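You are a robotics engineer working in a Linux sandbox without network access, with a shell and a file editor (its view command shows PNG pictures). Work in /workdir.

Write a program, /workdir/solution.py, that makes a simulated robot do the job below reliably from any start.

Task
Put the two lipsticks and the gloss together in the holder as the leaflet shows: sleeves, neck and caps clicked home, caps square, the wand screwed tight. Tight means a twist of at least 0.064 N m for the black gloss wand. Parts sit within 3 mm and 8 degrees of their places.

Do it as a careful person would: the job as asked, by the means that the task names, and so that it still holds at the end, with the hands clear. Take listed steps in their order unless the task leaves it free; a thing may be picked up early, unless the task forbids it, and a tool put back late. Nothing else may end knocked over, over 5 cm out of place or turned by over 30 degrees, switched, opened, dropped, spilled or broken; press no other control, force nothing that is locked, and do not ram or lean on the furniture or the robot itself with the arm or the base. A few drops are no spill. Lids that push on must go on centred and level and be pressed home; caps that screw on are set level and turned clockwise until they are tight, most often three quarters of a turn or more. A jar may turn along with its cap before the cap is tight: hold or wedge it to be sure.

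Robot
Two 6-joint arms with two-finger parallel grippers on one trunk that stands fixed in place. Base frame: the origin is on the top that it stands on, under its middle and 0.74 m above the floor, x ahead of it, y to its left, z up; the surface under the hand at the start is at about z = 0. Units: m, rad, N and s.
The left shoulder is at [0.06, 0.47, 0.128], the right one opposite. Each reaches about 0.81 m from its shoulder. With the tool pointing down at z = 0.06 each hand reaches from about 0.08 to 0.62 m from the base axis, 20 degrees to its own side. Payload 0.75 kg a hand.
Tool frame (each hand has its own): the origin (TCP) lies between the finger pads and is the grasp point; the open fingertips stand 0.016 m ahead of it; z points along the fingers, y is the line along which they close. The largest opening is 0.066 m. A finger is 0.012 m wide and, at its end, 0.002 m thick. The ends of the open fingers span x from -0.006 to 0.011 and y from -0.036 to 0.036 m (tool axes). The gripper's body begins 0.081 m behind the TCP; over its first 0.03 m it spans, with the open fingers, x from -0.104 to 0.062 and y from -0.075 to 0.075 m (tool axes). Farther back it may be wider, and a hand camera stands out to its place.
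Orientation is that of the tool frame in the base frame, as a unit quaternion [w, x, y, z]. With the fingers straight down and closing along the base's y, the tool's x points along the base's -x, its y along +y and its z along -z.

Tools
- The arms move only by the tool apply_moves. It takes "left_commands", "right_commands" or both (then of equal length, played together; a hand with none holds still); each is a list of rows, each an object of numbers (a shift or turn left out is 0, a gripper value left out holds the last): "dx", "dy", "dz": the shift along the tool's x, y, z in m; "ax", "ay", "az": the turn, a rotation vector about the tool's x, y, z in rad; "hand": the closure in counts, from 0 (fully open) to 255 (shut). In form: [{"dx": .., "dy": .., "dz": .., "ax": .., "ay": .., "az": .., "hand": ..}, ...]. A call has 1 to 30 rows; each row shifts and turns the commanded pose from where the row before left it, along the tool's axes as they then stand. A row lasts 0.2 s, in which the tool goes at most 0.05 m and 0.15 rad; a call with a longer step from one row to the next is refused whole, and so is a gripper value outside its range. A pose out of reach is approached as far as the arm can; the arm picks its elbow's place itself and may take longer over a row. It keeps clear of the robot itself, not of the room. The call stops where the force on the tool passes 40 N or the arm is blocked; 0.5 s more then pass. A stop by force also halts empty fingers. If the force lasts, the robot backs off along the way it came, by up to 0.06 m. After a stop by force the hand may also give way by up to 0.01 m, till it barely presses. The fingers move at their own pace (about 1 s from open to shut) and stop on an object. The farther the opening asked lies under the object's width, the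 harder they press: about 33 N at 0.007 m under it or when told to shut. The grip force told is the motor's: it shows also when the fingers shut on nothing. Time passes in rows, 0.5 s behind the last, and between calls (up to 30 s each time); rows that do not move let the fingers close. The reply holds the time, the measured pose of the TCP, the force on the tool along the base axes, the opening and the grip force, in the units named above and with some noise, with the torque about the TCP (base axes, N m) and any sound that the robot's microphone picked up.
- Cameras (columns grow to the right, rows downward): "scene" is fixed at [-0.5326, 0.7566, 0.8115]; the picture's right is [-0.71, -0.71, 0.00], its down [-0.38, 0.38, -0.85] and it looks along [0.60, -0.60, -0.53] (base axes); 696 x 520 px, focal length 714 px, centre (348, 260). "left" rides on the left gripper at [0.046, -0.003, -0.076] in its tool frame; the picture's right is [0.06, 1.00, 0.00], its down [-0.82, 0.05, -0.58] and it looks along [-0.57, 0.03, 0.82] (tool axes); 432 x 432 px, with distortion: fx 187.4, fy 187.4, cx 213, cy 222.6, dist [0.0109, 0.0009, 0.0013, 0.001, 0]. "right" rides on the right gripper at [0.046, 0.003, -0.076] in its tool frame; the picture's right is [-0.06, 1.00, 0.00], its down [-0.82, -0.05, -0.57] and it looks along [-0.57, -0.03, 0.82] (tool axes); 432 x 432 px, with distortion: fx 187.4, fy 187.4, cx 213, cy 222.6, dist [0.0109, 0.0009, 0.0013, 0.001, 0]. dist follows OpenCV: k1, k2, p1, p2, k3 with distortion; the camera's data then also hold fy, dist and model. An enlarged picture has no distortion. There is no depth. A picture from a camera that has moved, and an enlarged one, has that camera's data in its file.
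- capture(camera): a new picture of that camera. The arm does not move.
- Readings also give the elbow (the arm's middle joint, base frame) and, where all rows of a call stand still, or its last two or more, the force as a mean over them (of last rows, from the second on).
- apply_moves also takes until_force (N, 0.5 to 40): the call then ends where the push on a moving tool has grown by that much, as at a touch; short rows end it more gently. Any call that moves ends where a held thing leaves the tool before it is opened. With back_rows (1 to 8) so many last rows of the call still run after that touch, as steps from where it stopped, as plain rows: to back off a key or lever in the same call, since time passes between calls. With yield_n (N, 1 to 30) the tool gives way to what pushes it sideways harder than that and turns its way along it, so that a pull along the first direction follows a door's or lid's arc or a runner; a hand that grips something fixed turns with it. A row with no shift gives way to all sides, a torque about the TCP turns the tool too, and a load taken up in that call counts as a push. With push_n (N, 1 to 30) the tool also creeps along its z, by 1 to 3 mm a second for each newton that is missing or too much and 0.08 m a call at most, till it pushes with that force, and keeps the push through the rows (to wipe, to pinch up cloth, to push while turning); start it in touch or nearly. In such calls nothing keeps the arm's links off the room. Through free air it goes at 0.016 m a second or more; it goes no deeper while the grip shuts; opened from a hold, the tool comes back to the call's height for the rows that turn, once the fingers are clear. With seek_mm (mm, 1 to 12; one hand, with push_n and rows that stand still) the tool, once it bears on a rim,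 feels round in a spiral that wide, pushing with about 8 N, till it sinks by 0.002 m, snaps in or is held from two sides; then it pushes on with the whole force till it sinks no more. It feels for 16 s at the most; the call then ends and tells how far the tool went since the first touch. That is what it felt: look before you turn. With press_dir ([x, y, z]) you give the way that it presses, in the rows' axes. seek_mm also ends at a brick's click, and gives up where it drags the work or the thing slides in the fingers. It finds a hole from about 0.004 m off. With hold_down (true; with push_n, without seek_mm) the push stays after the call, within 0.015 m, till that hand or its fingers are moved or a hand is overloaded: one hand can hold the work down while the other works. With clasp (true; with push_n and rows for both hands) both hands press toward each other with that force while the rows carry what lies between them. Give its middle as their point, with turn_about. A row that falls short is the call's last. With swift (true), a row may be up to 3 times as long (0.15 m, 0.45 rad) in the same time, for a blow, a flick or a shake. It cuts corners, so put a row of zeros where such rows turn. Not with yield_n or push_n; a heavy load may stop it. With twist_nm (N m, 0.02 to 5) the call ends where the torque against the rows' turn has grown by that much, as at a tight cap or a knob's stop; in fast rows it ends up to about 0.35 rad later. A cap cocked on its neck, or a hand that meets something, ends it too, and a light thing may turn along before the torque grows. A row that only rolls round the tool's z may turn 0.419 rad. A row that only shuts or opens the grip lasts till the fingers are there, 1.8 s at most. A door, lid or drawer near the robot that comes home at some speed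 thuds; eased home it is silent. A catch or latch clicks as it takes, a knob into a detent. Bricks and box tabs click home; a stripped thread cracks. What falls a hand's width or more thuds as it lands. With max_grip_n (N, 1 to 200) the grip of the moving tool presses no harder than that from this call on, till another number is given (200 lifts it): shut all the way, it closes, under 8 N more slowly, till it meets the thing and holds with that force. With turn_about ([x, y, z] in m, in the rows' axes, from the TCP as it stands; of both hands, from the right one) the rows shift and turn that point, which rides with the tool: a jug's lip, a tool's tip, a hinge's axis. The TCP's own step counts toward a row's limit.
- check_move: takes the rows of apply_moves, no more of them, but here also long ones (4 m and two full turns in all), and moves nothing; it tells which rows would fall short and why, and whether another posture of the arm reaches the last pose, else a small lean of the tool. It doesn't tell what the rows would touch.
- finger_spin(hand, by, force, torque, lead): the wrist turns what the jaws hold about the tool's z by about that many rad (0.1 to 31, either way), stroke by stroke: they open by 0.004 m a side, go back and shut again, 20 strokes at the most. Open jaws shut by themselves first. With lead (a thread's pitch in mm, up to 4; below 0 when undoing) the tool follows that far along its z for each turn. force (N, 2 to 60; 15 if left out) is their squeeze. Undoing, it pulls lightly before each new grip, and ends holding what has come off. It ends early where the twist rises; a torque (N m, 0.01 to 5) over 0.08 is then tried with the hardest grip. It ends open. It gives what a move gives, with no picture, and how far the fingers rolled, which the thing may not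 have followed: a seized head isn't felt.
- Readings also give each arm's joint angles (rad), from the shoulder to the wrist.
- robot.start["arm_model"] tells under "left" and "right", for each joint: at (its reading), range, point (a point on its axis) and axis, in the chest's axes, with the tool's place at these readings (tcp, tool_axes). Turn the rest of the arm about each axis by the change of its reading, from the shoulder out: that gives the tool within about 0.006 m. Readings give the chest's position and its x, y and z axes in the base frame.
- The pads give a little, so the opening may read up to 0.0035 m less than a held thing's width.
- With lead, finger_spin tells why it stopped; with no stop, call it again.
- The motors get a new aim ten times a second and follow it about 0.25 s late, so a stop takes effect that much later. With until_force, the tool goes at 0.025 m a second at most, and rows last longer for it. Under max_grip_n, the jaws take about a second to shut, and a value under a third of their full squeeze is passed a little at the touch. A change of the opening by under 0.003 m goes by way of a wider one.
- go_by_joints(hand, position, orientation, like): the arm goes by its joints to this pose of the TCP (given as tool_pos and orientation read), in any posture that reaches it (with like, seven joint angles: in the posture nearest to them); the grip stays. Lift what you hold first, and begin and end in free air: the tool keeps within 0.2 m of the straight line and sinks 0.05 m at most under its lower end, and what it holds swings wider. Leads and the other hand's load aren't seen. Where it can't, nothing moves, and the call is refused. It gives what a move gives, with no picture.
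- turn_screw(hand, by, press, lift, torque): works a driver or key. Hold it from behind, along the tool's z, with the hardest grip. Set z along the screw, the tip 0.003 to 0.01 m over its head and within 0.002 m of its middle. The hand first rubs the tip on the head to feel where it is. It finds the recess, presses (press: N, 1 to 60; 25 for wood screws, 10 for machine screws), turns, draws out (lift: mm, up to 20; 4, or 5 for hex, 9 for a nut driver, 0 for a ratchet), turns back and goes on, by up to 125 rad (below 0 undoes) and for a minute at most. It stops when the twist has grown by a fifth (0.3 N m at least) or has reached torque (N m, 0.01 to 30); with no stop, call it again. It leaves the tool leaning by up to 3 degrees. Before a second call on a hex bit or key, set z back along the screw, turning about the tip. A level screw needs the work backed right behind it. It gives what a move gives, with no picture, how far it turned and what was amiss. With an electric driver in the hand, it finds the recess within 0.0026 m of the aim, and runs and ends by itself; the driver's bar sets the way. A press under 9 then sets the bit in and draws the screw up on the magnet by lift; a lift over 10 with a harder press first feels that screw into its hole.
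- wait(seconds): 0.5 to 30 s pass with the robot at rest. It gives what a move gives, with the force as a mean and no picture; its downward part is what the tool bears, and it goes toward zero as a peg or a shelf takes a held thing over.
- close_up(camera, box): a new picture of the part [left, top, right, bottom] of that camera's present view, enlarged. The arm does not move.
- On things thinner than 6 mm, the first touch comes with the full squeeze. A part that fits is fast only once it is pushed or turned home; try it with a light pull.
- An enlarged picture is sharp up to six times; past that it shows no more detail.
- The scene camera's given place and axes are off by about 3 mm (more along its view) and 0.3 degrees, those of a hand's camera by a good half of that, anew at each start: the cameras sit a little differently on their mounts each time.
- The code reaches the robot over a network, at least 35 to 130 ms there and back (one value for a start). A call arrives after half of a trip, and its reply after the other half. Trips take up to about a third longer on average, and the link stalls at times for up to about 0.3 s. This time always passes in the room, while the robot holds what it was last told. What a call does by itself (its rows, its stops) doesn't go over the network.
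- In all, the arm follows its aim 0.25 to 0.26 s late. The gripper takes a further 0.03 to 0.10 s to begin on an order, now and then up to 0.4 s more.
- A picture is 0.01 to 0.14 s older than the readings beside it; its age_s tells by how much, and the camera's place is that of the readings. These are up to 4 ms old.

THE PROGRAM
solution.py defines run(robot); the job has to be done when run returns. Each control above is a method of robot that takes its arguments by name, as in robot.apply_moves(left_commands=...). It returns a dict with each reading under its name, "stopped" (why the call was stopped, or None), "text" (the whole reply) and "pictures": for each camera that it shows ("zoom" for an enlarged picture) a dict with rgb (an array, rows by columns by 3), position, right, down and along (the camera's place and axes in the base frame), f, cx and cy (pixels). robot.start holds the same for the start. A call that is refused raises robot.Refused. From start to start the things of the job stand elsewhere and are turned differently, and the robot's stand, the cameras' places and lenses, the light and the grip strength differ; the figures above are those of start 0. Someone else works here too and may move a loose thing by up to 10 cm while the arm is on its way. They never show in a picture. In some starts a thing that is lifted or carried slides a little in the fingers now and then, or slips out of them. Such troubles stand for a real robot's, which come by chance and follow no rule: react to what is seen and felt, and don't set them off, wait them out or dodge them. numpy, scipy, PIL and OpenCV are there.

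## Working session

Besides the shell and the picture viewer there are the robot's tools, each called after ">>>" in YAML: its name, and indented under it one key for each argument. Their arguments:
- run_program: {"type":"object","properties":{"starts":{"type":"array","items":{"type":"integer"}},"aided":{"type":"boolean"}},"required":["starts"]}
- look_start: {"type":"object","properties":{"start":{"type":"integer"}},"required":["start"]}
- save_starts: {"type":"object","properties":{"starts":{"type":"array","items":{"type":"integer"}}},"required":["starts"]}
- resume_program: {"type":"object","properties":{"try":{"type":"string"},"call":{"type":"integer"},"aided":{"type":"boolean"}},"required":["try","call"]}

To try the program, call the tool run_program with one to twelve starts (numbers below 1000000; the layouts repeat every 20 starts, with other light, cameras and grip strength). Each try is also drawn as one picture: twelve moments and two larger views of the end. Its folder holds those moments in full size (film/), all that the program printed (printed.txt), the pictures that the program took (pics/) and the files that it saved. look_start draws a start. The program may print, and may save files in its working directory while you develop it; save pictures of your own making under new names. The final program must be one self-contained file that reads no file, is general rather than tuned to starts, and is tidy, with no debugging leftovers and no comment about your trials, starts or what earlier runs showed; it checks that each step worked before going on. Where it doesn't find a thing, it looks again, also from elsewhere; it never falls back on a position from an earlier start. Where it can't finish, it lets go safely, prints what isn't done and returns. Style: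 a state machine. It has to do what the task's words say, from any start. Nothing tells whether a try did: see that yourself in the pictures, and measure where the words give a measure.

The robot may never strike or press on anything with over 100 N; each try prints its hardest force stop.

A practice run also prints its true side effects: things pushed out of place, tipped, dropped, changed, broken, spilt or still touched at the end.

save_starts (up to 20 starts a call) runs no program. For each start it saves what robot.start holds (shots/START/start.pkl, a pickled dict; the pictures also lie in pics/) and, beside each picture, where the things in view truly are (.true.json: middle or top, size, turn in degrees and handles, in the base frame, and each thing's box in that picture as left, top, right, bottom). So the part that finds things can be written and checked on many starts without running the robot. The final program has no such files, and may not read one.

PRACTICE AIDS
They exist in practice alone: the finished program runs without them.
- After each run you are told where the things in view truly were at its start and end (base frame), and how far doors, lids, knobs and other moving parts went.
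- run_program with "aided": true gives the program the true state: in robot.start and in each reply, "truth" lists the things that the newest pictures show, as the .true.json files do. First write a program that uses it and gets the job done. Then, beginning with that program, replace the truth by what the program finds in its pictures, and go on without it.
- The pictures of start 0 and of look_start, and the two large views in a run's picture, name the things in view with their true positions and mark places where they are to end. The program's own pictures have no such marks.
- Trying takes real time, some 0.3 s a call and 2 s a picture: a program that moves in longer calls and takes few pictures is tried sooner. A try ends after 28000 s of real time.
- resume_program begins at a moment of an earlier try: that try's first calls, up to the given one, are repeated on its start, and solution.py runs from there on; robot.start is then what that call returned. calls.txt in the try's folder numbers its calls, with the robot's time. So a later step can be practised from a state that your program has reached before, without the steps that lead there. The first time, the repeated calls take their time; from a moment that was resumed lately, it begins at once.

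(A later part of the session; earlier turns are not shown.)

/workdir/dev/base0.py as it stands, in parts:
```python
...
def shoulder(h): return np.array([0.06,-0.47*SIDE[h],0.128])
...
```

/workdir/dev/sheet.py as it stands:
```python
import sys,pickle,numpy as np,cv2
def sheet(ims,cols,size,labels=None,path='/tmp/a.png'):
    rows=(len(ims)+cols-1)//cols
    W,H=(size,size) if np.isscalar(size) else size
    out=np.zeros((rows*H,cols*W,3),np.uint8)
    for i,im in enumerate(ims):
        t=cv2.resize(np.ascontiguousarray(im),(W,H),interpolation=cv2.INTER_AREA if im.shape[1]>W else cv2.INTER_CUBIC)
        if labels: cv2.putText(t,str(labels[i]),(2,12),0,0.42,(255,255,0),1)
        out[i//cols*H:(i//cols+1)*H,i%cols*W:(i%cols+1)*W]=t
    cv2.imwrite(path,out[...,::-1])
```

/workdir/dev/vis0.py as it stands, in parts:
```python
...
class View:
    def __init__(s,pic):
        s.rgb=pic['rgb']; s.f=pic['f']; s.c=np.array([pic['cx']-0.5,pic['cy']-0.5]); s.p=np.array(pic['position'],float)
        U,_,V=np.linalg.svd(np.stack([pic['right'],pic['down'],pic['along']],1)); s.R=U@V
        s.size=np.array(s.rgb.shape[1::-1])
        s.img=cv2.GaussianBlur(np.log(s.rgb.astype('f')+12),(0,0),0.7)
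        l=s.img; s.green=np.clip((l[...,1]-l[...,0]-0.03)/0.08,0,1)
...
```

View /tmp/a.png

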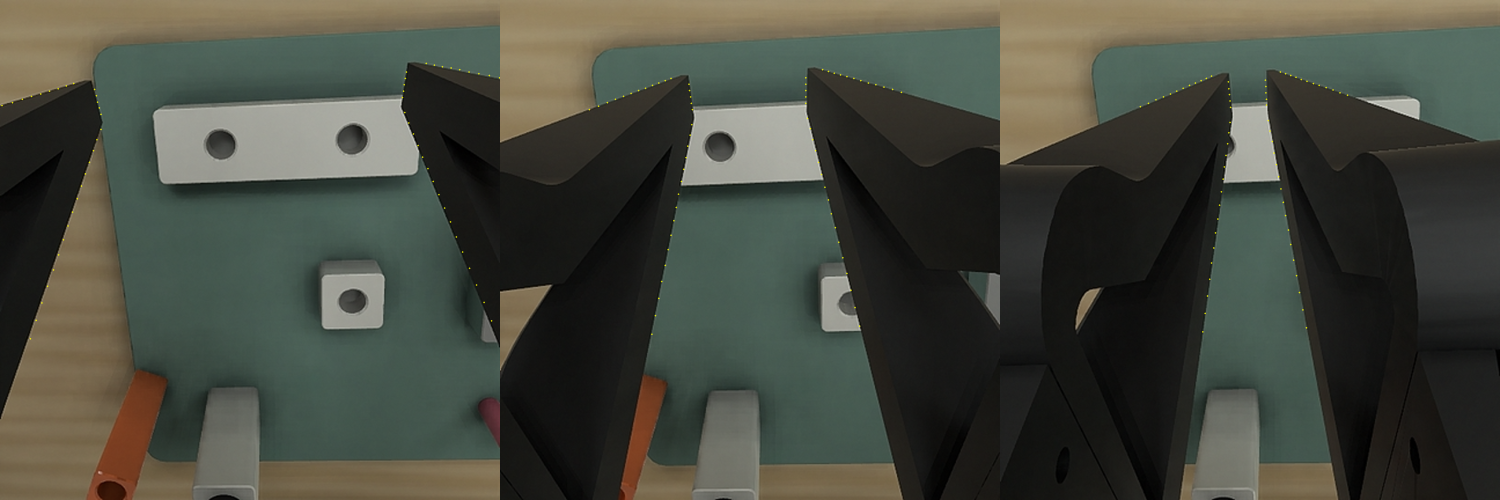

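```bash
mkdir -p /workdir/src && cd /workdir/src && cat > a_geometry.py <<'EOF'
"""Puts the two lipsticks and the gloss together in their holder.

The hands' cameras calibrate both arms against the work board and find the parts by fitting
models of them to edges and colours. A state machine then takes the parts in the leaflet's order:
it looks, plans a grasp, picks, stands a part up or passes it on where needed, inserts it and
checks the result.
"""
import itertools
from dataclasses import dataclass, field

import cv2
import numpy as np
from scipy.spatial.transform import Rotation

MM = 1e-3
DEG = np.pi / 180
UP = np.array([0.0, 0.0, 1.0])


# ---------------------------------------------------------------------------- poses

def unit(v):
    return v / np.maximum(np.linalg.norm(v, axis=-1, keepdims=True), 1e-12)


def turn(vector):
    """The rotation matrix of a rotation vector."""
    return cv2.Rodrigues(np.asarray(vector, float))[0]


def turn_vector(R):
    return Rotation.from_matrix(R).as_rotvec()


def about_z(angle):
    c, s = np.cos(angle), np.sin(angle)
    return np.array([[c, -s, 0], [s, c, 0], [0, 0, 1.0]])


def about_y(angle):
    c, s = np.cos(angle), np.sin(angle)
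    return np.array([[c, 0, s], [0, 1.0, 0], [-s, 0, c]])


def pose(position=(0, 0, 0), R=None):
    T = np.eye(4)
    T[:3, 3] = position
    if R is not None:
        T[:3, :3] = R
    return T


def inverse(T):
    return pose(-T[:3, :3].T @ T[:3, 3], T[:3, :3].T)


def carry(T, points):
    return np.asarray(points) @ T[:3, :3].T + T[:3, 3]


def nudged(T, step):
    """The pose shifted and turned along its own axes by six numbers."""
    return T @ pose(step[:3], turn(step[3:6]))


def shifted(T, shift):
    return pose(T[:3, 3] + shift, T[:3, :3])


def between(A, B, share):
    swing = turn_vector(A[:3, :3].T @ B[:3, :3])
    return pose(A[:3, 3] + share * (B[:3, 3] - A[:3, 3]), A[:3, :3] @ turn(share * swing))


def flat_pose(x, y, yaw):
    return pose((x, y, 0), about_z(yaw))


def distance(A, B):
    return np.linalg.norm(A[:3, 3] - B[:3, 3])


def angle_between(a, b):
    return np.arccos(np.clip(a @ b, -1, 1))


def wrapped(angle, period=2 * np.pi):
    return (angle + period / 2) % period - period / 2


def tool_axes(heading, tilt=0.0):
    """Fingers down, the camera looking along the heading; a tilt swings the fingers that way."""
    return about_z(heading) @ about_y(np.pi - tilt)


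# ---------------------------------------------------------------------------- arm geometry

UPPER_ARM, FOREARM, HAND_LENGTH, ELBOW_CRANK = 0.3059, 0.3, 0.1998, 0.196
JOINT_LOW = np.array([-2.0, -1.6, 0.5, -2.4, 0.3, -2.9])
JOINT_HIGH = np.array([2.6, 1.15, 2.9, 2.4, 2.12, 2.9])


class Linkage:
    """Waist, shoulder, elbow, forearm roll, wrist pitch and wrist roll of one arm."""

    def __init__(self, shoulder):
        self.shoulder = np.asarray(shoulder)
        self.sense = -np.sign(shoulder[1])

    def links(self, q):
        """The elbow, the wrist, the forearm's axes and the tool's axes."""
        waist = about_z(self.sense * q[0])
        forearm = waist @ about_y(q[1] + q[2])
        elbow = self.shoulder + UPPER_ARM * (waist @ about_y(q[1] + ELBOW_CRANK))[:, 2]
        tool = forearm @ about_z(self.sense * q[3]) @ about_y(q[4]) @ about_z(self.sense * q[5])
        return elbow, elbow + FOREARM * forearm[:, 2], forearm, tool

    def tool(self, q):
        _, wrist, _, axes = self.links(q)
        return pose(wrist + HAND_LENGTH * axes[:, 2], axes)

    def joints(self, T):
        """The joint angles for a tool pose; out of reach, those of the stretched arm."""
        wrist = T[:3, 3] - HAND_LENGTH * T[:3, 2] - self.shoulder
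        span = np.linalg.norm(wrist)
        azimuth = np.arctan2(wrist[1], wrist[0])
        lean = np.arctan2(np.hypot(wrist[0], wrist[1]), wrist[2])
        excess = UPPER_ARM ** 2 - FOREARM ** 2
        upper = lean - np.arccos(min(1, (span ** 2 + excess) / (2 * UPPER_ARM * span))) - ELBOW_CRANK
        fore = lean + np.arccos(min(1, (span ** 2 - excess) / (2 * FOREARM * span)))
        M = (about_z(azimuth) @ about_y(fore)).T @ T[:3, :3]
        return np.array([self.sense * azimuth, upper, fore - upper,
                         self.sense * np.arctan2(M[1, 2], M[0, 2]), np.arccos(np.clip(M[2, 2], -1, 1)),
                         self.sense * np.arctan2(M[2, 1], -M[2, 0])])

    def torques(self, q, point, force):
        """The joint torques that a force at a point of the hand makes."""
        elbow, wrist, forearm, tool = self.links(q)
        pitch_axis = (forearm @ about_z(self.sense * q[3]))[:, 1]
        axes = np.array([self.sense * UP, forearm[:, 1], forearm[:, 1],
                         self.sense * forearm[:, 2], pitch_axis, self.sense * tool[:, 2]])
        origins = np.array([self.shoulder, self.shoulder, elbow, wrist, wrist, wrist])
        return (np.cross(point - origins, force) * axes).sum(1)

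    def weight(self, q):
        """The joint torques of the arm's own weight."""
        elbow, wrist, forearm, tool = self.links(q)
        outward = np.cross(forearm[:, 1], UP)
        load = self.torques(q, wrist + tool @ (-0.01, 0, 0.075), -8.8 * UP)
        load[1:3] += 1.0 * forearm[:, 2] @ outward
        load[1] += 11.6 * (elbow - self.shoulder) @ outward
        return load
EOF
cat > b_shapes.py <<'EOF'


# ---------------------------------------------------------------------------- shapes

GREEN_INSIDE, GREEN_OUTSIDE = (-1, 1, 0), (1, -1, 0)
BRIGHT_INSIDE, DARK_INSIDE, RED_INSIDE = (0.3, 0.1, 0.2), (-0.2, -0.2, -0.2), (1, -0.5, -0.5)


def rectangle_edges(x, y, z, size_x, size_y, step, corner, contrast):
    """Rows of point, tangent and contrast round a level rectangle; lengths in mm."""
    rows = []
    for nx, ny in ((1, 0), (0, 1), (-1, 0), (0, -1)):
        half = (size_y if nx else size_x) / 2 - corner
        for s in np.linspace(-half, half, max(2, int(2 * half / step) + 1)):
            point = (x + nx * size_x / 2 - ny * s, y + ny * size_y / 2 + nx * s, z)
            rows.append([*np.multiply(point, MM), -ny, nx, 0, *contrast])
    return rows


def circle_edges(x, y, z, radius, contrast):
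    return [[(x + radius * np.cos(a)) * MM, (y + radius * np.sin(a)) * MM, z * MM,
             -np.sin(a), np.cos(a), 0, *contrast] for a in np.arange(12) * np.pi / 6]


class Drawing:
    """Fixed edges with a known change of colour across them; the first rows are the bold ones."""

    def __init__(self, bold, fine=()):
        self.rows = np.array([*bold, *fine], float)
        self.bold = len(bold)

    def edges(self, eye, coarse):
        rows = self.rows[:self.bold] if coarse else self.rows
        return rows[:, :3], rows[:, 3:6], rows[:, 6:]


def block(x, y, top, size_x, size_y):
    """A box that stands on the table, as its pose and half sizes; lengths in mm."""
    return pose(np.array([x, y, top / 2]) * MM), np.array([size_x, size_y, top]) * MM / 2


BOARD_TOP, HOLDER_TOP = 8 * MM, 30 * MM
BOARD_SLAB = block(0, 0, 8, 240, 540)
BOARD_BLOCKS = [block(0, 182, 24, 34, 116), block(-75, -182, 24, 34, 116), block(5, -152, 24, 30, 30),
                block(80, -215, 70, 28, 28)]
BOARD = Drawing(
    rectangle_edges(0, 0, 7.2, 240, 539.8, 10, 15, GREEN_INSIDE)
    + rectangle_edges(0, 182, 24, 34.1, 116, 6, 4, BRIGHT_INSIDE)
    + rectangle_edges(-75, -182, 24, 34.1, 116, 6, 4, BRIGHT_INSIDE)
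    + rectangle_edges(5, -152, 24, 30.1, 30.1, 6, 4, BRIGHT_INSIDE),
    [row for x, y, radius in ((0, 153, 8.45), (0, 211, 8.45), (-75, -153, 6.6), (-75, -211, 6.6), (5, -152, 6.6))
     for row in circle_edges(x, y, 24, radius, DARK_INSIDE)])

HOLDER_ON_BOARD = np.array([-10 * MM, 0, 0])
HOLDER_BLOCK = block(0, 0, 30, 70, 184)
POCKET_PITCH = 58
HOLDER = Drawing(
    rectangle_edges(0, 0, 30, 70, 184.2, 4, 4, GREEN_OUTSIDE),
    [row for k, mouth in ((1, 24.1), (0, 24.1), (-1, 21.3))
     for row in rectangle_edges(0, k * POCKET_PITCH, 30, mouth, mouth, 5, 4, DARK_INSIDE)
     + rectangle_edges(-25, k * POCKET_PITCH, 30, 13.2, 47.4, 3, 2, RED_INSIDE)])

FINGER_TIP = np.array([3.6, 0, 16]) * MM
FULL_OPENING = 66 * MM


def finger_section(back, opening):
    """The corners of the +y finger's section, that many mm behind its tip: outer, then inner."""
    near, far = 8.5 + 0.2 * back, -1.3 - 0.36 * back
    inner, outer = 0.1 * back, min(2.25 + 0.44 * back, 25)
    corners = np.array([[near, outer], [far, outer], [far, inner], [near, inner]])
    return np.c_[corners, np.full(4, 16 - back)] * MM + (0, opening / 2, 0)


def finger_drawing(opening):
    """The fingertips' outline as the hand's own camera sees it."""
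    tip, root = finger_section(0, opening), finger_section(24, opening)
    rows = []
    for start, end, count in ((root[0], tip[0], 10), (tip[3], tip[2], 5), (tip[2], root[2], 10)):
        for share in np.linspace(0.15, 0.85, count):
            point, tangent = start + share * (end - start), unit(end - start)
            rows.append([*point, *tangent, *DARK_INSIDE])
            rows.append([*point * (1, -1, 1), *tangent * (-1, 1, -1), *DARK_INSIDE])
    return Drawing(rows)
EOF
cat > c_vision.py <<'EOF'


# ---------------------------------------------------------------------------- pictures

class View:
    """A picture without distortion, with the pose of its camera."""

    def __init__(self, picture):
        self.focal = picture["f"]
        self.centre = np.array([picture["cx"], picture["cy"]]) - 0.5
        self.rgb = picture["rgb"]
        if picture.get("dist") is not None:
            lens = np.array([[self.focal, 0, self.centre[0]], [0, picture["fy"], self.centre[1]], [0, 0, 1]])
            ideal = np.diag([self.focal, self.focal, 1.0])
            ideal[:2, 2] = self.centre
            self.rgb = cv2.undistort(self.rgb, lens, np.asarray(picture["dist"]), None, ideal)
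        u, _, vt = np.linalg.svd(np.stack([picture["right"], picture["down"], picture["along"]], 1))
        self.pose = pose(picture["position"], u @ vt)
        self.size = np.array(self.rgb.shape[1::-1])
        self.image = cv2.GaussianBlur(self.rgb.astype(np.float32) / 128, (0, 0), 0.6)
        self.hidden = np.zeros(self.rgb.shape[:2], np.uint8)

    def pixels(self, points):
        """Where points in the camera's frame show."""
        return self.centre + self.focal * points[..., :2] / np.maximum(points[..., 2:], 1e-3)

    def project(self, points):
        return self.pixels(carry(inverse(self.pose), points))

    def ray(self, pixel):
        return self.pose[:3, :3] @ np.append((pixel - self.centre) / self.focal, 1)

    def on_level(self, pixel, height):
        ray = self.ray(pixel)
        return self.pose[:3, 3] + ray * (height - self.pose[2, 3]) / min(ray[2], -1e-3)

    def shows(self, pixels, border=2):
        inside = ((pixels >= border) & (pixels < self.size - 1 - border)).all(-1)
        return inside & (sample(self.hidden, pixels, cv2.INTER_NEAREST) == 0)

    def hide_fingers(self, camera_in_tool, opening, margin):
        self.hidden[:] = 0
        to_camera = inverse(camera_in_tool)
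        finger = np.vstack([finger_section(back, opening) for back in (0, 30, 52, 66)])
        root = np.array([[x, opening / 2 / MM + y, z] for x, z in ((33, -42), (33, -60), (-25, -70))
                         for y in (6, 60)]) * MM
        for points, mirror in itertools.product((finger, root), (1, -1)):
            seen = carry(to_camera, points * (1, mirror, 1))
            corners = np.clip(self.pixels(seen), -8000, 8000).astype(np.int32)
            cv2.fillConvexPoly(self.hidden, cv2.convexHull(corners), 1)
        width = 2 * int(margin * self.focal / 0.1 + 1.5) + 1
        self.hidden = cv2.dilate(self.hidden, cv2.getStructuringElement(cv2.MORPH_ELLIPSE, (width, width)))


def sample(image, pixels, method=cv2.INTER_LINEAR):
    """The image's values at an array of pixels."""
    flat = np.asarray(pixels, np.float32).reshape(-1, 2)
    grid = np.resize(flat, (len(flat) // 1024 + 1, 1024, 2)) if len(flat) else np.zeros((1, 1, 2), np.float32)
    values = cv2.remap(image, grid, None, method, borderMode=cv2.BORDER_REPLICATE)
    return values.reshape(-1, *image.shape[2:])[:len(flat)].reshape(np.shape(pixels)[:-1] + image.shape[2:])


class Match:
    """The edges of a shape, each tied to the best edge in the picture within reach pixels."""

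    def __init__(self, view, shape, T, reach, masked=True):
        self.view = view
        points, tangents, contrast = shape.edges(inverse(T)[:3, 3], reach > 8)
        seen = carry(T, points)
        pixels = view.pixels(seen)
        inside = (seen[:, 2] > 0.03) & ((pixels > 3) & (pixels < view.size - 4)).all(1)
        if masked:
            inside &= view.shows(pixels)
        points, tangents, contrast, pixels = points[inside], tangents[inside], contrast[inside], pixels[inside]
        along = unit(view.pixels(carry(T, points + MM * tangents)) - pixels)
        normals = np.stack([-along[:, 1], along[:, 0]], 1)
        steps = np.arange(-reach - 1, reach + 1.1, 0.5)
        line = pixels[:, None] + steps[:, None] * normals[:, None]
        profile = sum(sample(view.image, line + k * along[:, None], cv2.INTER_CUBIC) for k in (-1, 0, 1)) / 3
        strength = ((profile[:, :-4] - profile[:, 4:]) * contrast[:, None]).sum(2)
        peaks = (strength[:, 1:-1] >= strength[:, :-2]) & (strength[:, 1:-1] > strength[:, 2:])
        if masked:
            peaks &= view.shows(line[:, 3:-3])
        merit = peaks * strength[:, 1:-1] * np.exp(-0.5 * (steps[3:-3] / (0.8 * reach)) ** 2)
        best = merit.argmax(1) + 1
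        before, peak, after = (strength[np.arange(len(best)), best + k] for k in (-1, 0, 1))
        offset = steps[best + 2] + 0.25 * (before - after) / np.minimum(before - 2 * peak + after, -1e-6)
        found = (merit.max(1) > 0.02) & (peak > 0.04)
        self.expected = len(points)
        self.points, self.normals = points[found], normals[found]
        self.targets = (pixels + offset[:, None] * normals)[found]

    def misses(self, T):
        return ((self.targets - self.view.pixels(carry(T, self.points))) * self.normals).sum(1)

    def agreement(self, T):
        """The share of the expected edges that lie where the pose puts them."""
        return (np.abs(self.misses(T)) < 1.2).sum() / max(self.expected, 20)


def adjust(match, place, x, prior, reaches, noise=1.0):
    """Fits the numbers x so that the poses place(x) put the matched edges where they show.

    match(poses, reach) ties the edges to the picture; prior is the mean and information of x.
    Returns x, its information and each match's agreement.
    """
    mean, known = prior
    for reach in reaches:
        matches = match(place(x), reach)

        def misses(y):
            return np.concatenate([m.misses(T) for m, T in zip(matches, place(y))])

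        miss = misses(x)
        slopes = np.stack([miss - misses(x + 1e-5 * e) for e in np.eye(len(x))], 1) / 1e-5
        step = np.zeros(len(x))
        for scale in (0.6, 0.35, 0.25, 0.25):
            weights = (1 + ((miss - slopes @ step) / (scale * reach)) ** 2) ** -2 / (noise * reach / 3) ** 2
            information = known + slopes.T @ (slopes * weights[:, None])
            step = np.linalg.solve(information, slopes.T @ (weights * miss) + known @ (mean - x))
        x = x + step
    return x, information, [m.agreement(T) for m, T in zip(matches, place(x))]


def greenness(view):
    """1 on the board's green, -1 on other colours and 0 where it is too dark or hidden to tell."""
    red, green, blue = np.moveaxis(np.log(view.image + 0.05), 2, 0)
    lit = (view.image.max(2) > 0.42) & (view.hidden == 0)
    return (np.clip((green - red - 0.07) / 0.04, -1, 1) * lit).astype(np.float32)


def find_board(views):
    """The x, y and yaw at which the board best covers the green in the views."""
    cell = 4 * MM
    grid = np.stack(np.meshgrid(np.arange(-0.1, 0.75, cell), np.arange(-0.6, 0.6, cell), [BOARD_TOP],
                                indexing="ij"), -1)[:, :, 0]
    evidence = np.zeros(grid.shape[:2], np.float32)
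    for view in views:
        pixels = view.project(grid)
        evidence += sample(greenness(view), pixels) * view.shows(pixels)
    span = np.arange(-75, 76) * cell
    local = np.stack(np.meshgrid(span[30:-30], span, [0], indexing="ij"), -1)[:, :, 0]
    best = (-np.inf,)
    for yaw in np.arange(-20, 21, 2) * DEG:
        turned = np.abs(local @ about_z(yaw))[..., :2]
        on_board = (turned < BOARD_SLAB[1][:2]).all(-1) & (turned > HOLDER_BLOCK[1][:2]).any(-1)
        scores = cv2.matchTemplate(evidence, on_board.astype(np.float32), cv2.TM_CCORR)
        _, score, _, (column, row) = cv2.minMaxLoc(scores)
        best = max(best, (score, *grid[row + 45, column + 75, :2], yaw))
    return np.array(best[1:])
EOF
cat > d_calibration.py <<'EOF'


# ---------------------------------------------------------------------------- calibration

ARM_DOUBT = np.r_[np.array([1.2, 0.6, 0.8, 2.2, 1.5, 2.2]) * DEG,  # joint offsets
                  np.array([0.08, 0.3, 0.8, 0.8]) * DEG,  # bending per N m, shoulder to wrist
                  [1.6 * MM] * 3, [0.2 * DEG] * 3]  # the camera's seat
VIEW_DOUBT = np.r_[[0.35 * MM] * 3, [0.07 * DEG] * 3]
USUAL_LOAD = np.array([6.0, 3.6, 0, 0])


class Calibration:
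    """A running estimate of the board's and the holder's places and of both arms' errors."""

    BOARD, HOLDER = np.arange(3), np.arange(3, 6)
    ARMS = {"left": np.arange(6, 22), "right": np.arange(22, 38)}

    def __init__(self):
        self.x = np.zeros(38)
        self.covariance = np.diag(np.r_[np.ones(6), ARM_DOUBT, ARM_DOUBT] ** 2)

    @property
    def board(self):
        return flat_pose(*self.x[self.BOARD])

    @property
    def holder(self):
        return flat_pose(*self.x[self.HOLDER])

    def errors(self, arm):
        return self.x[self.ARMS[arm.name]]

    def place_board(self, place):
        """Starts anew from a rough place of the board, with the holder on it."""
        self.x[self.BOARD] = place
        self.x[self.HOLDER] = *carry(self.board, HOLDER_ON_BOARD)[:2], place[2]
        self.covariance[:6] = self.covariance[:, :6] = 0
        self.loosen(10 * MM)

    def loosen(self, shift):
        """Allows for a move of the board by about that much."""
        doubt = np.diag([shift, shift, shift / 0.25]) ** 2
        self.covariance[:6, :6] += np.kron([[1, 1], [1, 1.001]], doubt)

    @staticmethod
    def true_tool(arm, q, errors):
        bending = np.r_[0, errors[6:10] * (arm.linkage.weight(q)[1:5] - USUAL_LOAD), 0]
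        return arm.linkage.tool(q + errors[:6] + bending)

    def update(self, arm, view, q):
        """Learns from a picture taken at the joint readings q and sets the view's pose.

        Returns how well the board's and the holder's edges agree with the picture.
        """
        used = np.r_[self.BOARD, self.HOLDER, self.ARMS[arm.name]]
        mean = np.r_[self.x[used], np.zeros(6)]
        doubt = self.covariance[np.ix_(used, used)]
        known = np.diag(np.r_[np.zeros(len(used)), VIEW_DOUBT ** -2])
        known[:-6, :-6] = np.linalg.inv(doubt)
        shapes = (BOARD, HOLDER, finger_drawing(arm.opening))

        def camera(x):
            return nudged(self.true_tool(arm, q, x[6:22]) @ nudged(arm.mount, x[16:22]), x[22:])

        def place(x):
            seen = inverse(camera(x))
            return seen @ flat_pose(*x[:3]), seen @ flat_pose(*x[3:6]), inverse(nudged(arm.mount, x[16:22]))

        def match(poses, reach):
            return [Match(view, BOARD, poses[0], reach), Match(view, HOLDER, poses[1], reach),
                    Match(view, shapes[2], poses[2], min(reach, 8), masked=False)]

        def middle(x):
            return view.pixels(carry(place(x)[1], HOLDER_TOP * UP))

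        slopes = np.stack([middle(mean + 1e-5 * e) - middle(mean) for e in np.eye(len(mean))], 1) / 1e-5
        spread = np.sqrt(np.trace(slopes @ np.linalg.solve(known, slopes.T)))
        reaches = [r for r in (30, 24, 18, 14, 10) if r < 3 * spread] + [7, 5, 4, 3, 3]
        view.hide_fingers(nudged(arm.mount, mean[16:22]), arm.opening, 2.5 * MM)
        x, information, agreement = adjust(match, place, mean, (mean, known), reaches)
        view.pose = camera(x)
        gain = self.covariance[:, used] @ known[:-6, :-6]
        self.x = self.x + gain @ (x - mean)[:-6]
        self.covariance -= gain @ (doubt - np.linalg.inv(information)[:-6, :-6]) @ gain.T
        view.hide_fingers(nudged(arm.mount, x[16:22]), arm.opening, 0.5 * MM)
        return agreement
EOF
cat > e_arm.py <<'EOF'


# ---------------------------------------------------------------------------- arms

SAG = np.array([0, 0.19, 0.12, 0.4, 0, 0]) * DEG  # per N m of the arm's weight
FRICTION = np.array([0.2, 0.45, 0.35, 0.14, 0.22, 0.2]) * DEG
LOAD_FRICTION = np.array([0, 0.07, 0, 0, 0, 0]) * DEG  # per N m
FINE = np.array([0.05, 0.06, 0.06, 0.15, 0.15, 0.25]) * DEG
STILL = {"dx": 0.0}


class Arm:
    """One arm, steered in true poses, with its joints' sag and friction allowed for."""

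    def __init__(self, robot, name, calibration):
        self.robot, self.name, self.calibration = robot, name, calibration
        model = robot.start["arm_model"][name]
        chest = np.array(robot.start["chest position"])
        self.linkage = Linkage(np.round(chest, 3) + model["point"][1])
        u, _, vt = np.linalg.svd(np.array(model["tool_axes"]).T)
        tool = pose(chest + model["tcp"], u @ vt)
        self.mount = inverse(tool) @ View(robot.start["pictures"][name]).pose
        self.read(robot.start)
        self.aim = self.q.copy()

    def read(self, reply):
        w, *xyz = reply[f"{self.name}_orientation"]
        self.q = self.linkage.joints(pose(reply[f"{self.name}_tool_pos"], Rotation.from_quat([*xyz, w]).as_matrix()))
        self.opening = reply[f"{self.name}_width"]
        self.reply = reply

    def tool_at(self, q):
        return self.calibration.true_tool(self, q, self.calibration.errors(self))

    @property
    def tool(self):
        return self.tool_at(self.q)

    @property
    def camera_in_tool(self):
        return nudged(self.mount, self.calibration.errors(self)[10:])

    def joints(self, T):
        """The readings at which the tool truly has that pose."""
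        errors = self.calibration.errors(self)
        q = self.linkage.joints(T) - errors[:6]
        q[1:5] -= errors[6:10] * (self.linkage.weight(q)[1:5] - USUAL_LOAD)
        return q

    def rest_band(self, q):
        """The middle and half width of the range, off their aim, in which the joints come to rest."""
        load = self.linkage.weight(q)
        return SAG * load, FRICTION + LOAD_FRICTION * np.abs(load)

    def rows_to(self, aim):
        """The rows that take the commanded pose to that of these joint angles."""
        start, end = self.linkage.tool(self.aim), self.linkage.tool(aim)
        swing = np.linalg.norm(turn_vector(start[:3, :3].T @ end[:3, :3]))
        count = int(max(distance(start, end) / 0.048, swing / 0.145)) + 1
        rows = []
        for k in range(count):
            step = inverse(between(start, end, k / count)) @ between(start, end, (k + 1) / count)
            rows.append(dict(zip(("dx", "dy", "dz", "ax", "ay", "az"),
                                 map(float, (*step[:3, 3], *turn_vector(step[:3, :3]))))))
        self.aim = aim
        return rows

    def send(self, rows, **options):
        for k in range(0, len(rows), 30):
            self.read(self.robot.apply_moves(**{f"{self.name}_commands": rows[k:k + 30]}, **options))
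            if self.reply["stopped"]:
                return False
        return True

    def follow(self, path, free=True, **options):
        """Runs through a list of joint readings; in free air it learns from where it ends."""
        rows, last, expected = [], self.q, self.q
        for q in path:
            sag, friction = self.rest_band(q)
            aim = q - sag + friction * np.clip((q - last) / (2 * FINE), -1, 1)
            expected = np.clip(expected, aim + sag - friction, aim + sag + friction)
            rows += self.rows_to(aim)
            last = q
        finished = self.send(rows, **options)
        if free and finished:
            self.aim = self.aim + 0.7 * (self.q - expected)
        return finished

    def line(self, goal, step=0.025):
        """The joint readings along a straight line to a pose, easing in and out."""
        start = self.tool
        swing = np.linalg.norm(turn_vector(start[:3, :3].T @ goal[:3, :3]))
        count = int(1.5 * max(distance(start, goal) / step, swing / 0.12)) + 1
        shares = (1 - np.cos(np.linspace(0, np.pi, count + 1)[1:])) / 2
        return [self.joints(between(start, goal, share)) for share in shares]

    def settle(self, goal, tolerance, tries=8):
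        """Corrects the pose in free air till the fingertips are that near to the goal."""
        q = self.joints(goal)
        for _ in range(tries):
            miss = inverse(goal) @ self.tool
            if (np.linalg.norm(carry(miss, FINGER_TIP) - FINGER_TIP) < tolerance
                    and np.linalg.norm(turn_vector(miss[:3, :3])) < tolerance / 0.06):
                return True
            self.follow([q])
        return False

    def rest(self):
        """Takes the drive off the joints, so that they do not creep on."""
        self.follow([self.q], free=False)

    def set_opening(self, opening, **options):
        closure = int(round(255 * np.clip(1 - opening / FULL_OPENING, 0, 1)))
        self.send([{"hand": closure}], **options)

    def photograph(self, box=(0, 0, 432, 432)):
        """A view from the hand's camera, placed by the board where that shows."""
        view = View(self.robot.close_up(camera=self.name, box=[int(b) for b in box])["pictures"]["zoom"])
        return self.place_view(view)

    def place_view(self, view):
        q = self.linkage.joints(view.pose @ inverse(self.mount))
        view.agreement = self.calibration.update(self, view, q)
        view.tool = view.pose @ inverse(self.camera_in_tool)
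        return view
EOF
cd ../dev; cat > lib.py <<'EOF'
import glob,pickle,sys,time
for f in sorted(glob.glob('/workdir/src/[a-y]_*.py')): exec(compile(open(f).read(),f,'exec'))
from sheet import sheet
np.set_printoptions(precision=3,suppress=True,linewidth=200)
class FakeRobot:
    def __init__(s,start): s.start=start
def dots(view,shape,T,im=None,col=(255,255,0),scale=2):
    if im is None: im=cv2.resize(view.rgb,None,fx=scale,fy=scale,interpolation=cv2.INTER_CUBIC)
    P=shape.edges(inverse(T)[:3,3],False)[0]; Q=carry(T,P)
    for u in view.pixels(Q[Q[:,2]>0.02]):
        if abs(u).max()<2000: cv2.circle(im,tuple(((u+.5)*scale-.5).round().astype(int)),1,col,-1)
    return im
EOF
cat > t1.py <<'EOF'
from lib import *
ims=[]
for s in range(20):
    st=pickle.load(open(f'../shots/{s}/start.pkl','rb')); cal=Calibration(); arms=[Arm(FakeRobot(st),h,cal) for h in('left','right')]
    import json; B=[t for t in json.load(open(f'../shots/{s}/pics/000_scene.true.json'))['things'] if 'board' in t['name']][0]['centre']
    views=[View(st['pictures'][c]) for c in('left','right','scene')]
    for a,v in zip(arms,views): v.hide_fingers(a.mount,a.opening,3*MM)
    t=time.time(); b=find_board(views); cal.place_board(b)
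    for a,v in zip(arms,views):
        a.place_view(v)
        if s%5==0:
            im=dots(v,BOARD,inverse(v.pose)@cal.board); dots(v,HOLDER,inverse(v.pose)@cal.holder,im); dots(v,finger_drawing(a.opening),inverse(a.camera_in_tool),im,(255,0,0))
            im[cv2.resize(v.hidden,None,fx=2,fy=2)>0,2]+=60; ims.append(im)
    print(s,(b-[B[0],B[1],0])*1000,(cal.x[:3]-[B[0],B[1],0])*1000,np.array(views[0].agreement),np.array(views[1].agreement),'%.1f'%(time.time()-t))
sheet(ims,4,390)
EOF
python3 t1.py
```

```text
0 [ 0. -6.  0.] [-0.393  2.07  -3.173] [0.983 0.873 0.9  ] [0.978 0.882 0.86 ] 1.3
1 [-8.  4.  0.] [-2.254 -1.92   6.634] [0.995 0.889 0.96 ] [0.97  0.846 0.96 ] 1.2
2 [ -4.      6.    -34.907] [ -3.068  -0.572 -22.192] [0.981 0.846 0.98 ] [0.977 1.    0.98 ] 1.1
3 [-12.   2.   0.] [4.979 2.396 3.492] [1.    0.927 0.98 ] [0.994 0.982 0.94 ] 1.1
4 [-8.  0.  0.] [-6.16   0.262  4.507] [1.   0.9  0.98] [0.994 0.979 0.9  ] 1.1
5 [-12.   2.   0.] [-0.183 -0.953 18.654] [0.873 0.    1.   ] [0.996 0.893 1.   ] 1.2
6 [-4. -2.  0.] [ -1.02    2.718 -13.66 ] [0.992 0.91  1.   ] [0.965 0.807 0.9  ] 1.3
7 [0. 2. 0.] [-6.845 -0.814 -2.933] [0.979 0.822 1.   ] [0.977 0.893 1.   ] 1.1
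8 [-2.  2.  0.] [ -2.767   1.297 -25.692] [1.   0.96 1.  ] [1.    0.939 0.9  ] 1.1
9 [-4. -2.  0.] [-2.767 -4.099 12.845] [0.96  0.704 1.   ] [0.924 0.743 0.98 ] 1.2
10 [  2.      2.    -34.907] [ -3.792   0.278 -24.772] [1.    0.857 1.   ] [0.995 0.821 0.86 ] 1.2
11 [-6.  0.  0.] [ -2.634  -1.199 -18.308] [0.979 0.879 1.   ] [0.996 0.857 1.   ] 1.2
12 [-4. -2.  0.] [-0.552  0.622 -0.139] [0.985 0.946 1.   ] [0.988 0.617 1.   ] 1.1
13 [ 0. -6.  0.] [0.752 1.145 4.279] [1.    0.878 1.   ] [0.989 0.961 0.86 ] 1.1
14 [ -2.     -2.    -34.907] [-0.017  2.562 -8.014] [1.    0.814 1.   ] [0.985 0.786 1.   ] 1.2
15 [ 0. -2.  0.] [-0.821 -4.144 38.733] [0.982 0.914 1.   ] [0.964 0.814 0.96 ] 1.3
16 [ 2.     0.    34.907] [-5.587  1.553  9.472] [0.985 0.746 0.96 ] [0.956 0.707 1.   ] 1.2
17 [  4. -10.   0.] [ 12.347  -2.373 -28.484] [0.496 0.4   1.   ] [0.983 0.929 1.   ] 1.1
18 [-8.  2.  0.] [-4.281 -3.39   8.82 ] [0.984 0.832 0.98 ] [0.971 0.896 1.   ] 1.3
19 [  2.      6.    -34.907] [  3.333  -2.915 -10.679] [0.985 0.859 0.98 ] [0.938 0.777 1.   ] 1.2
```

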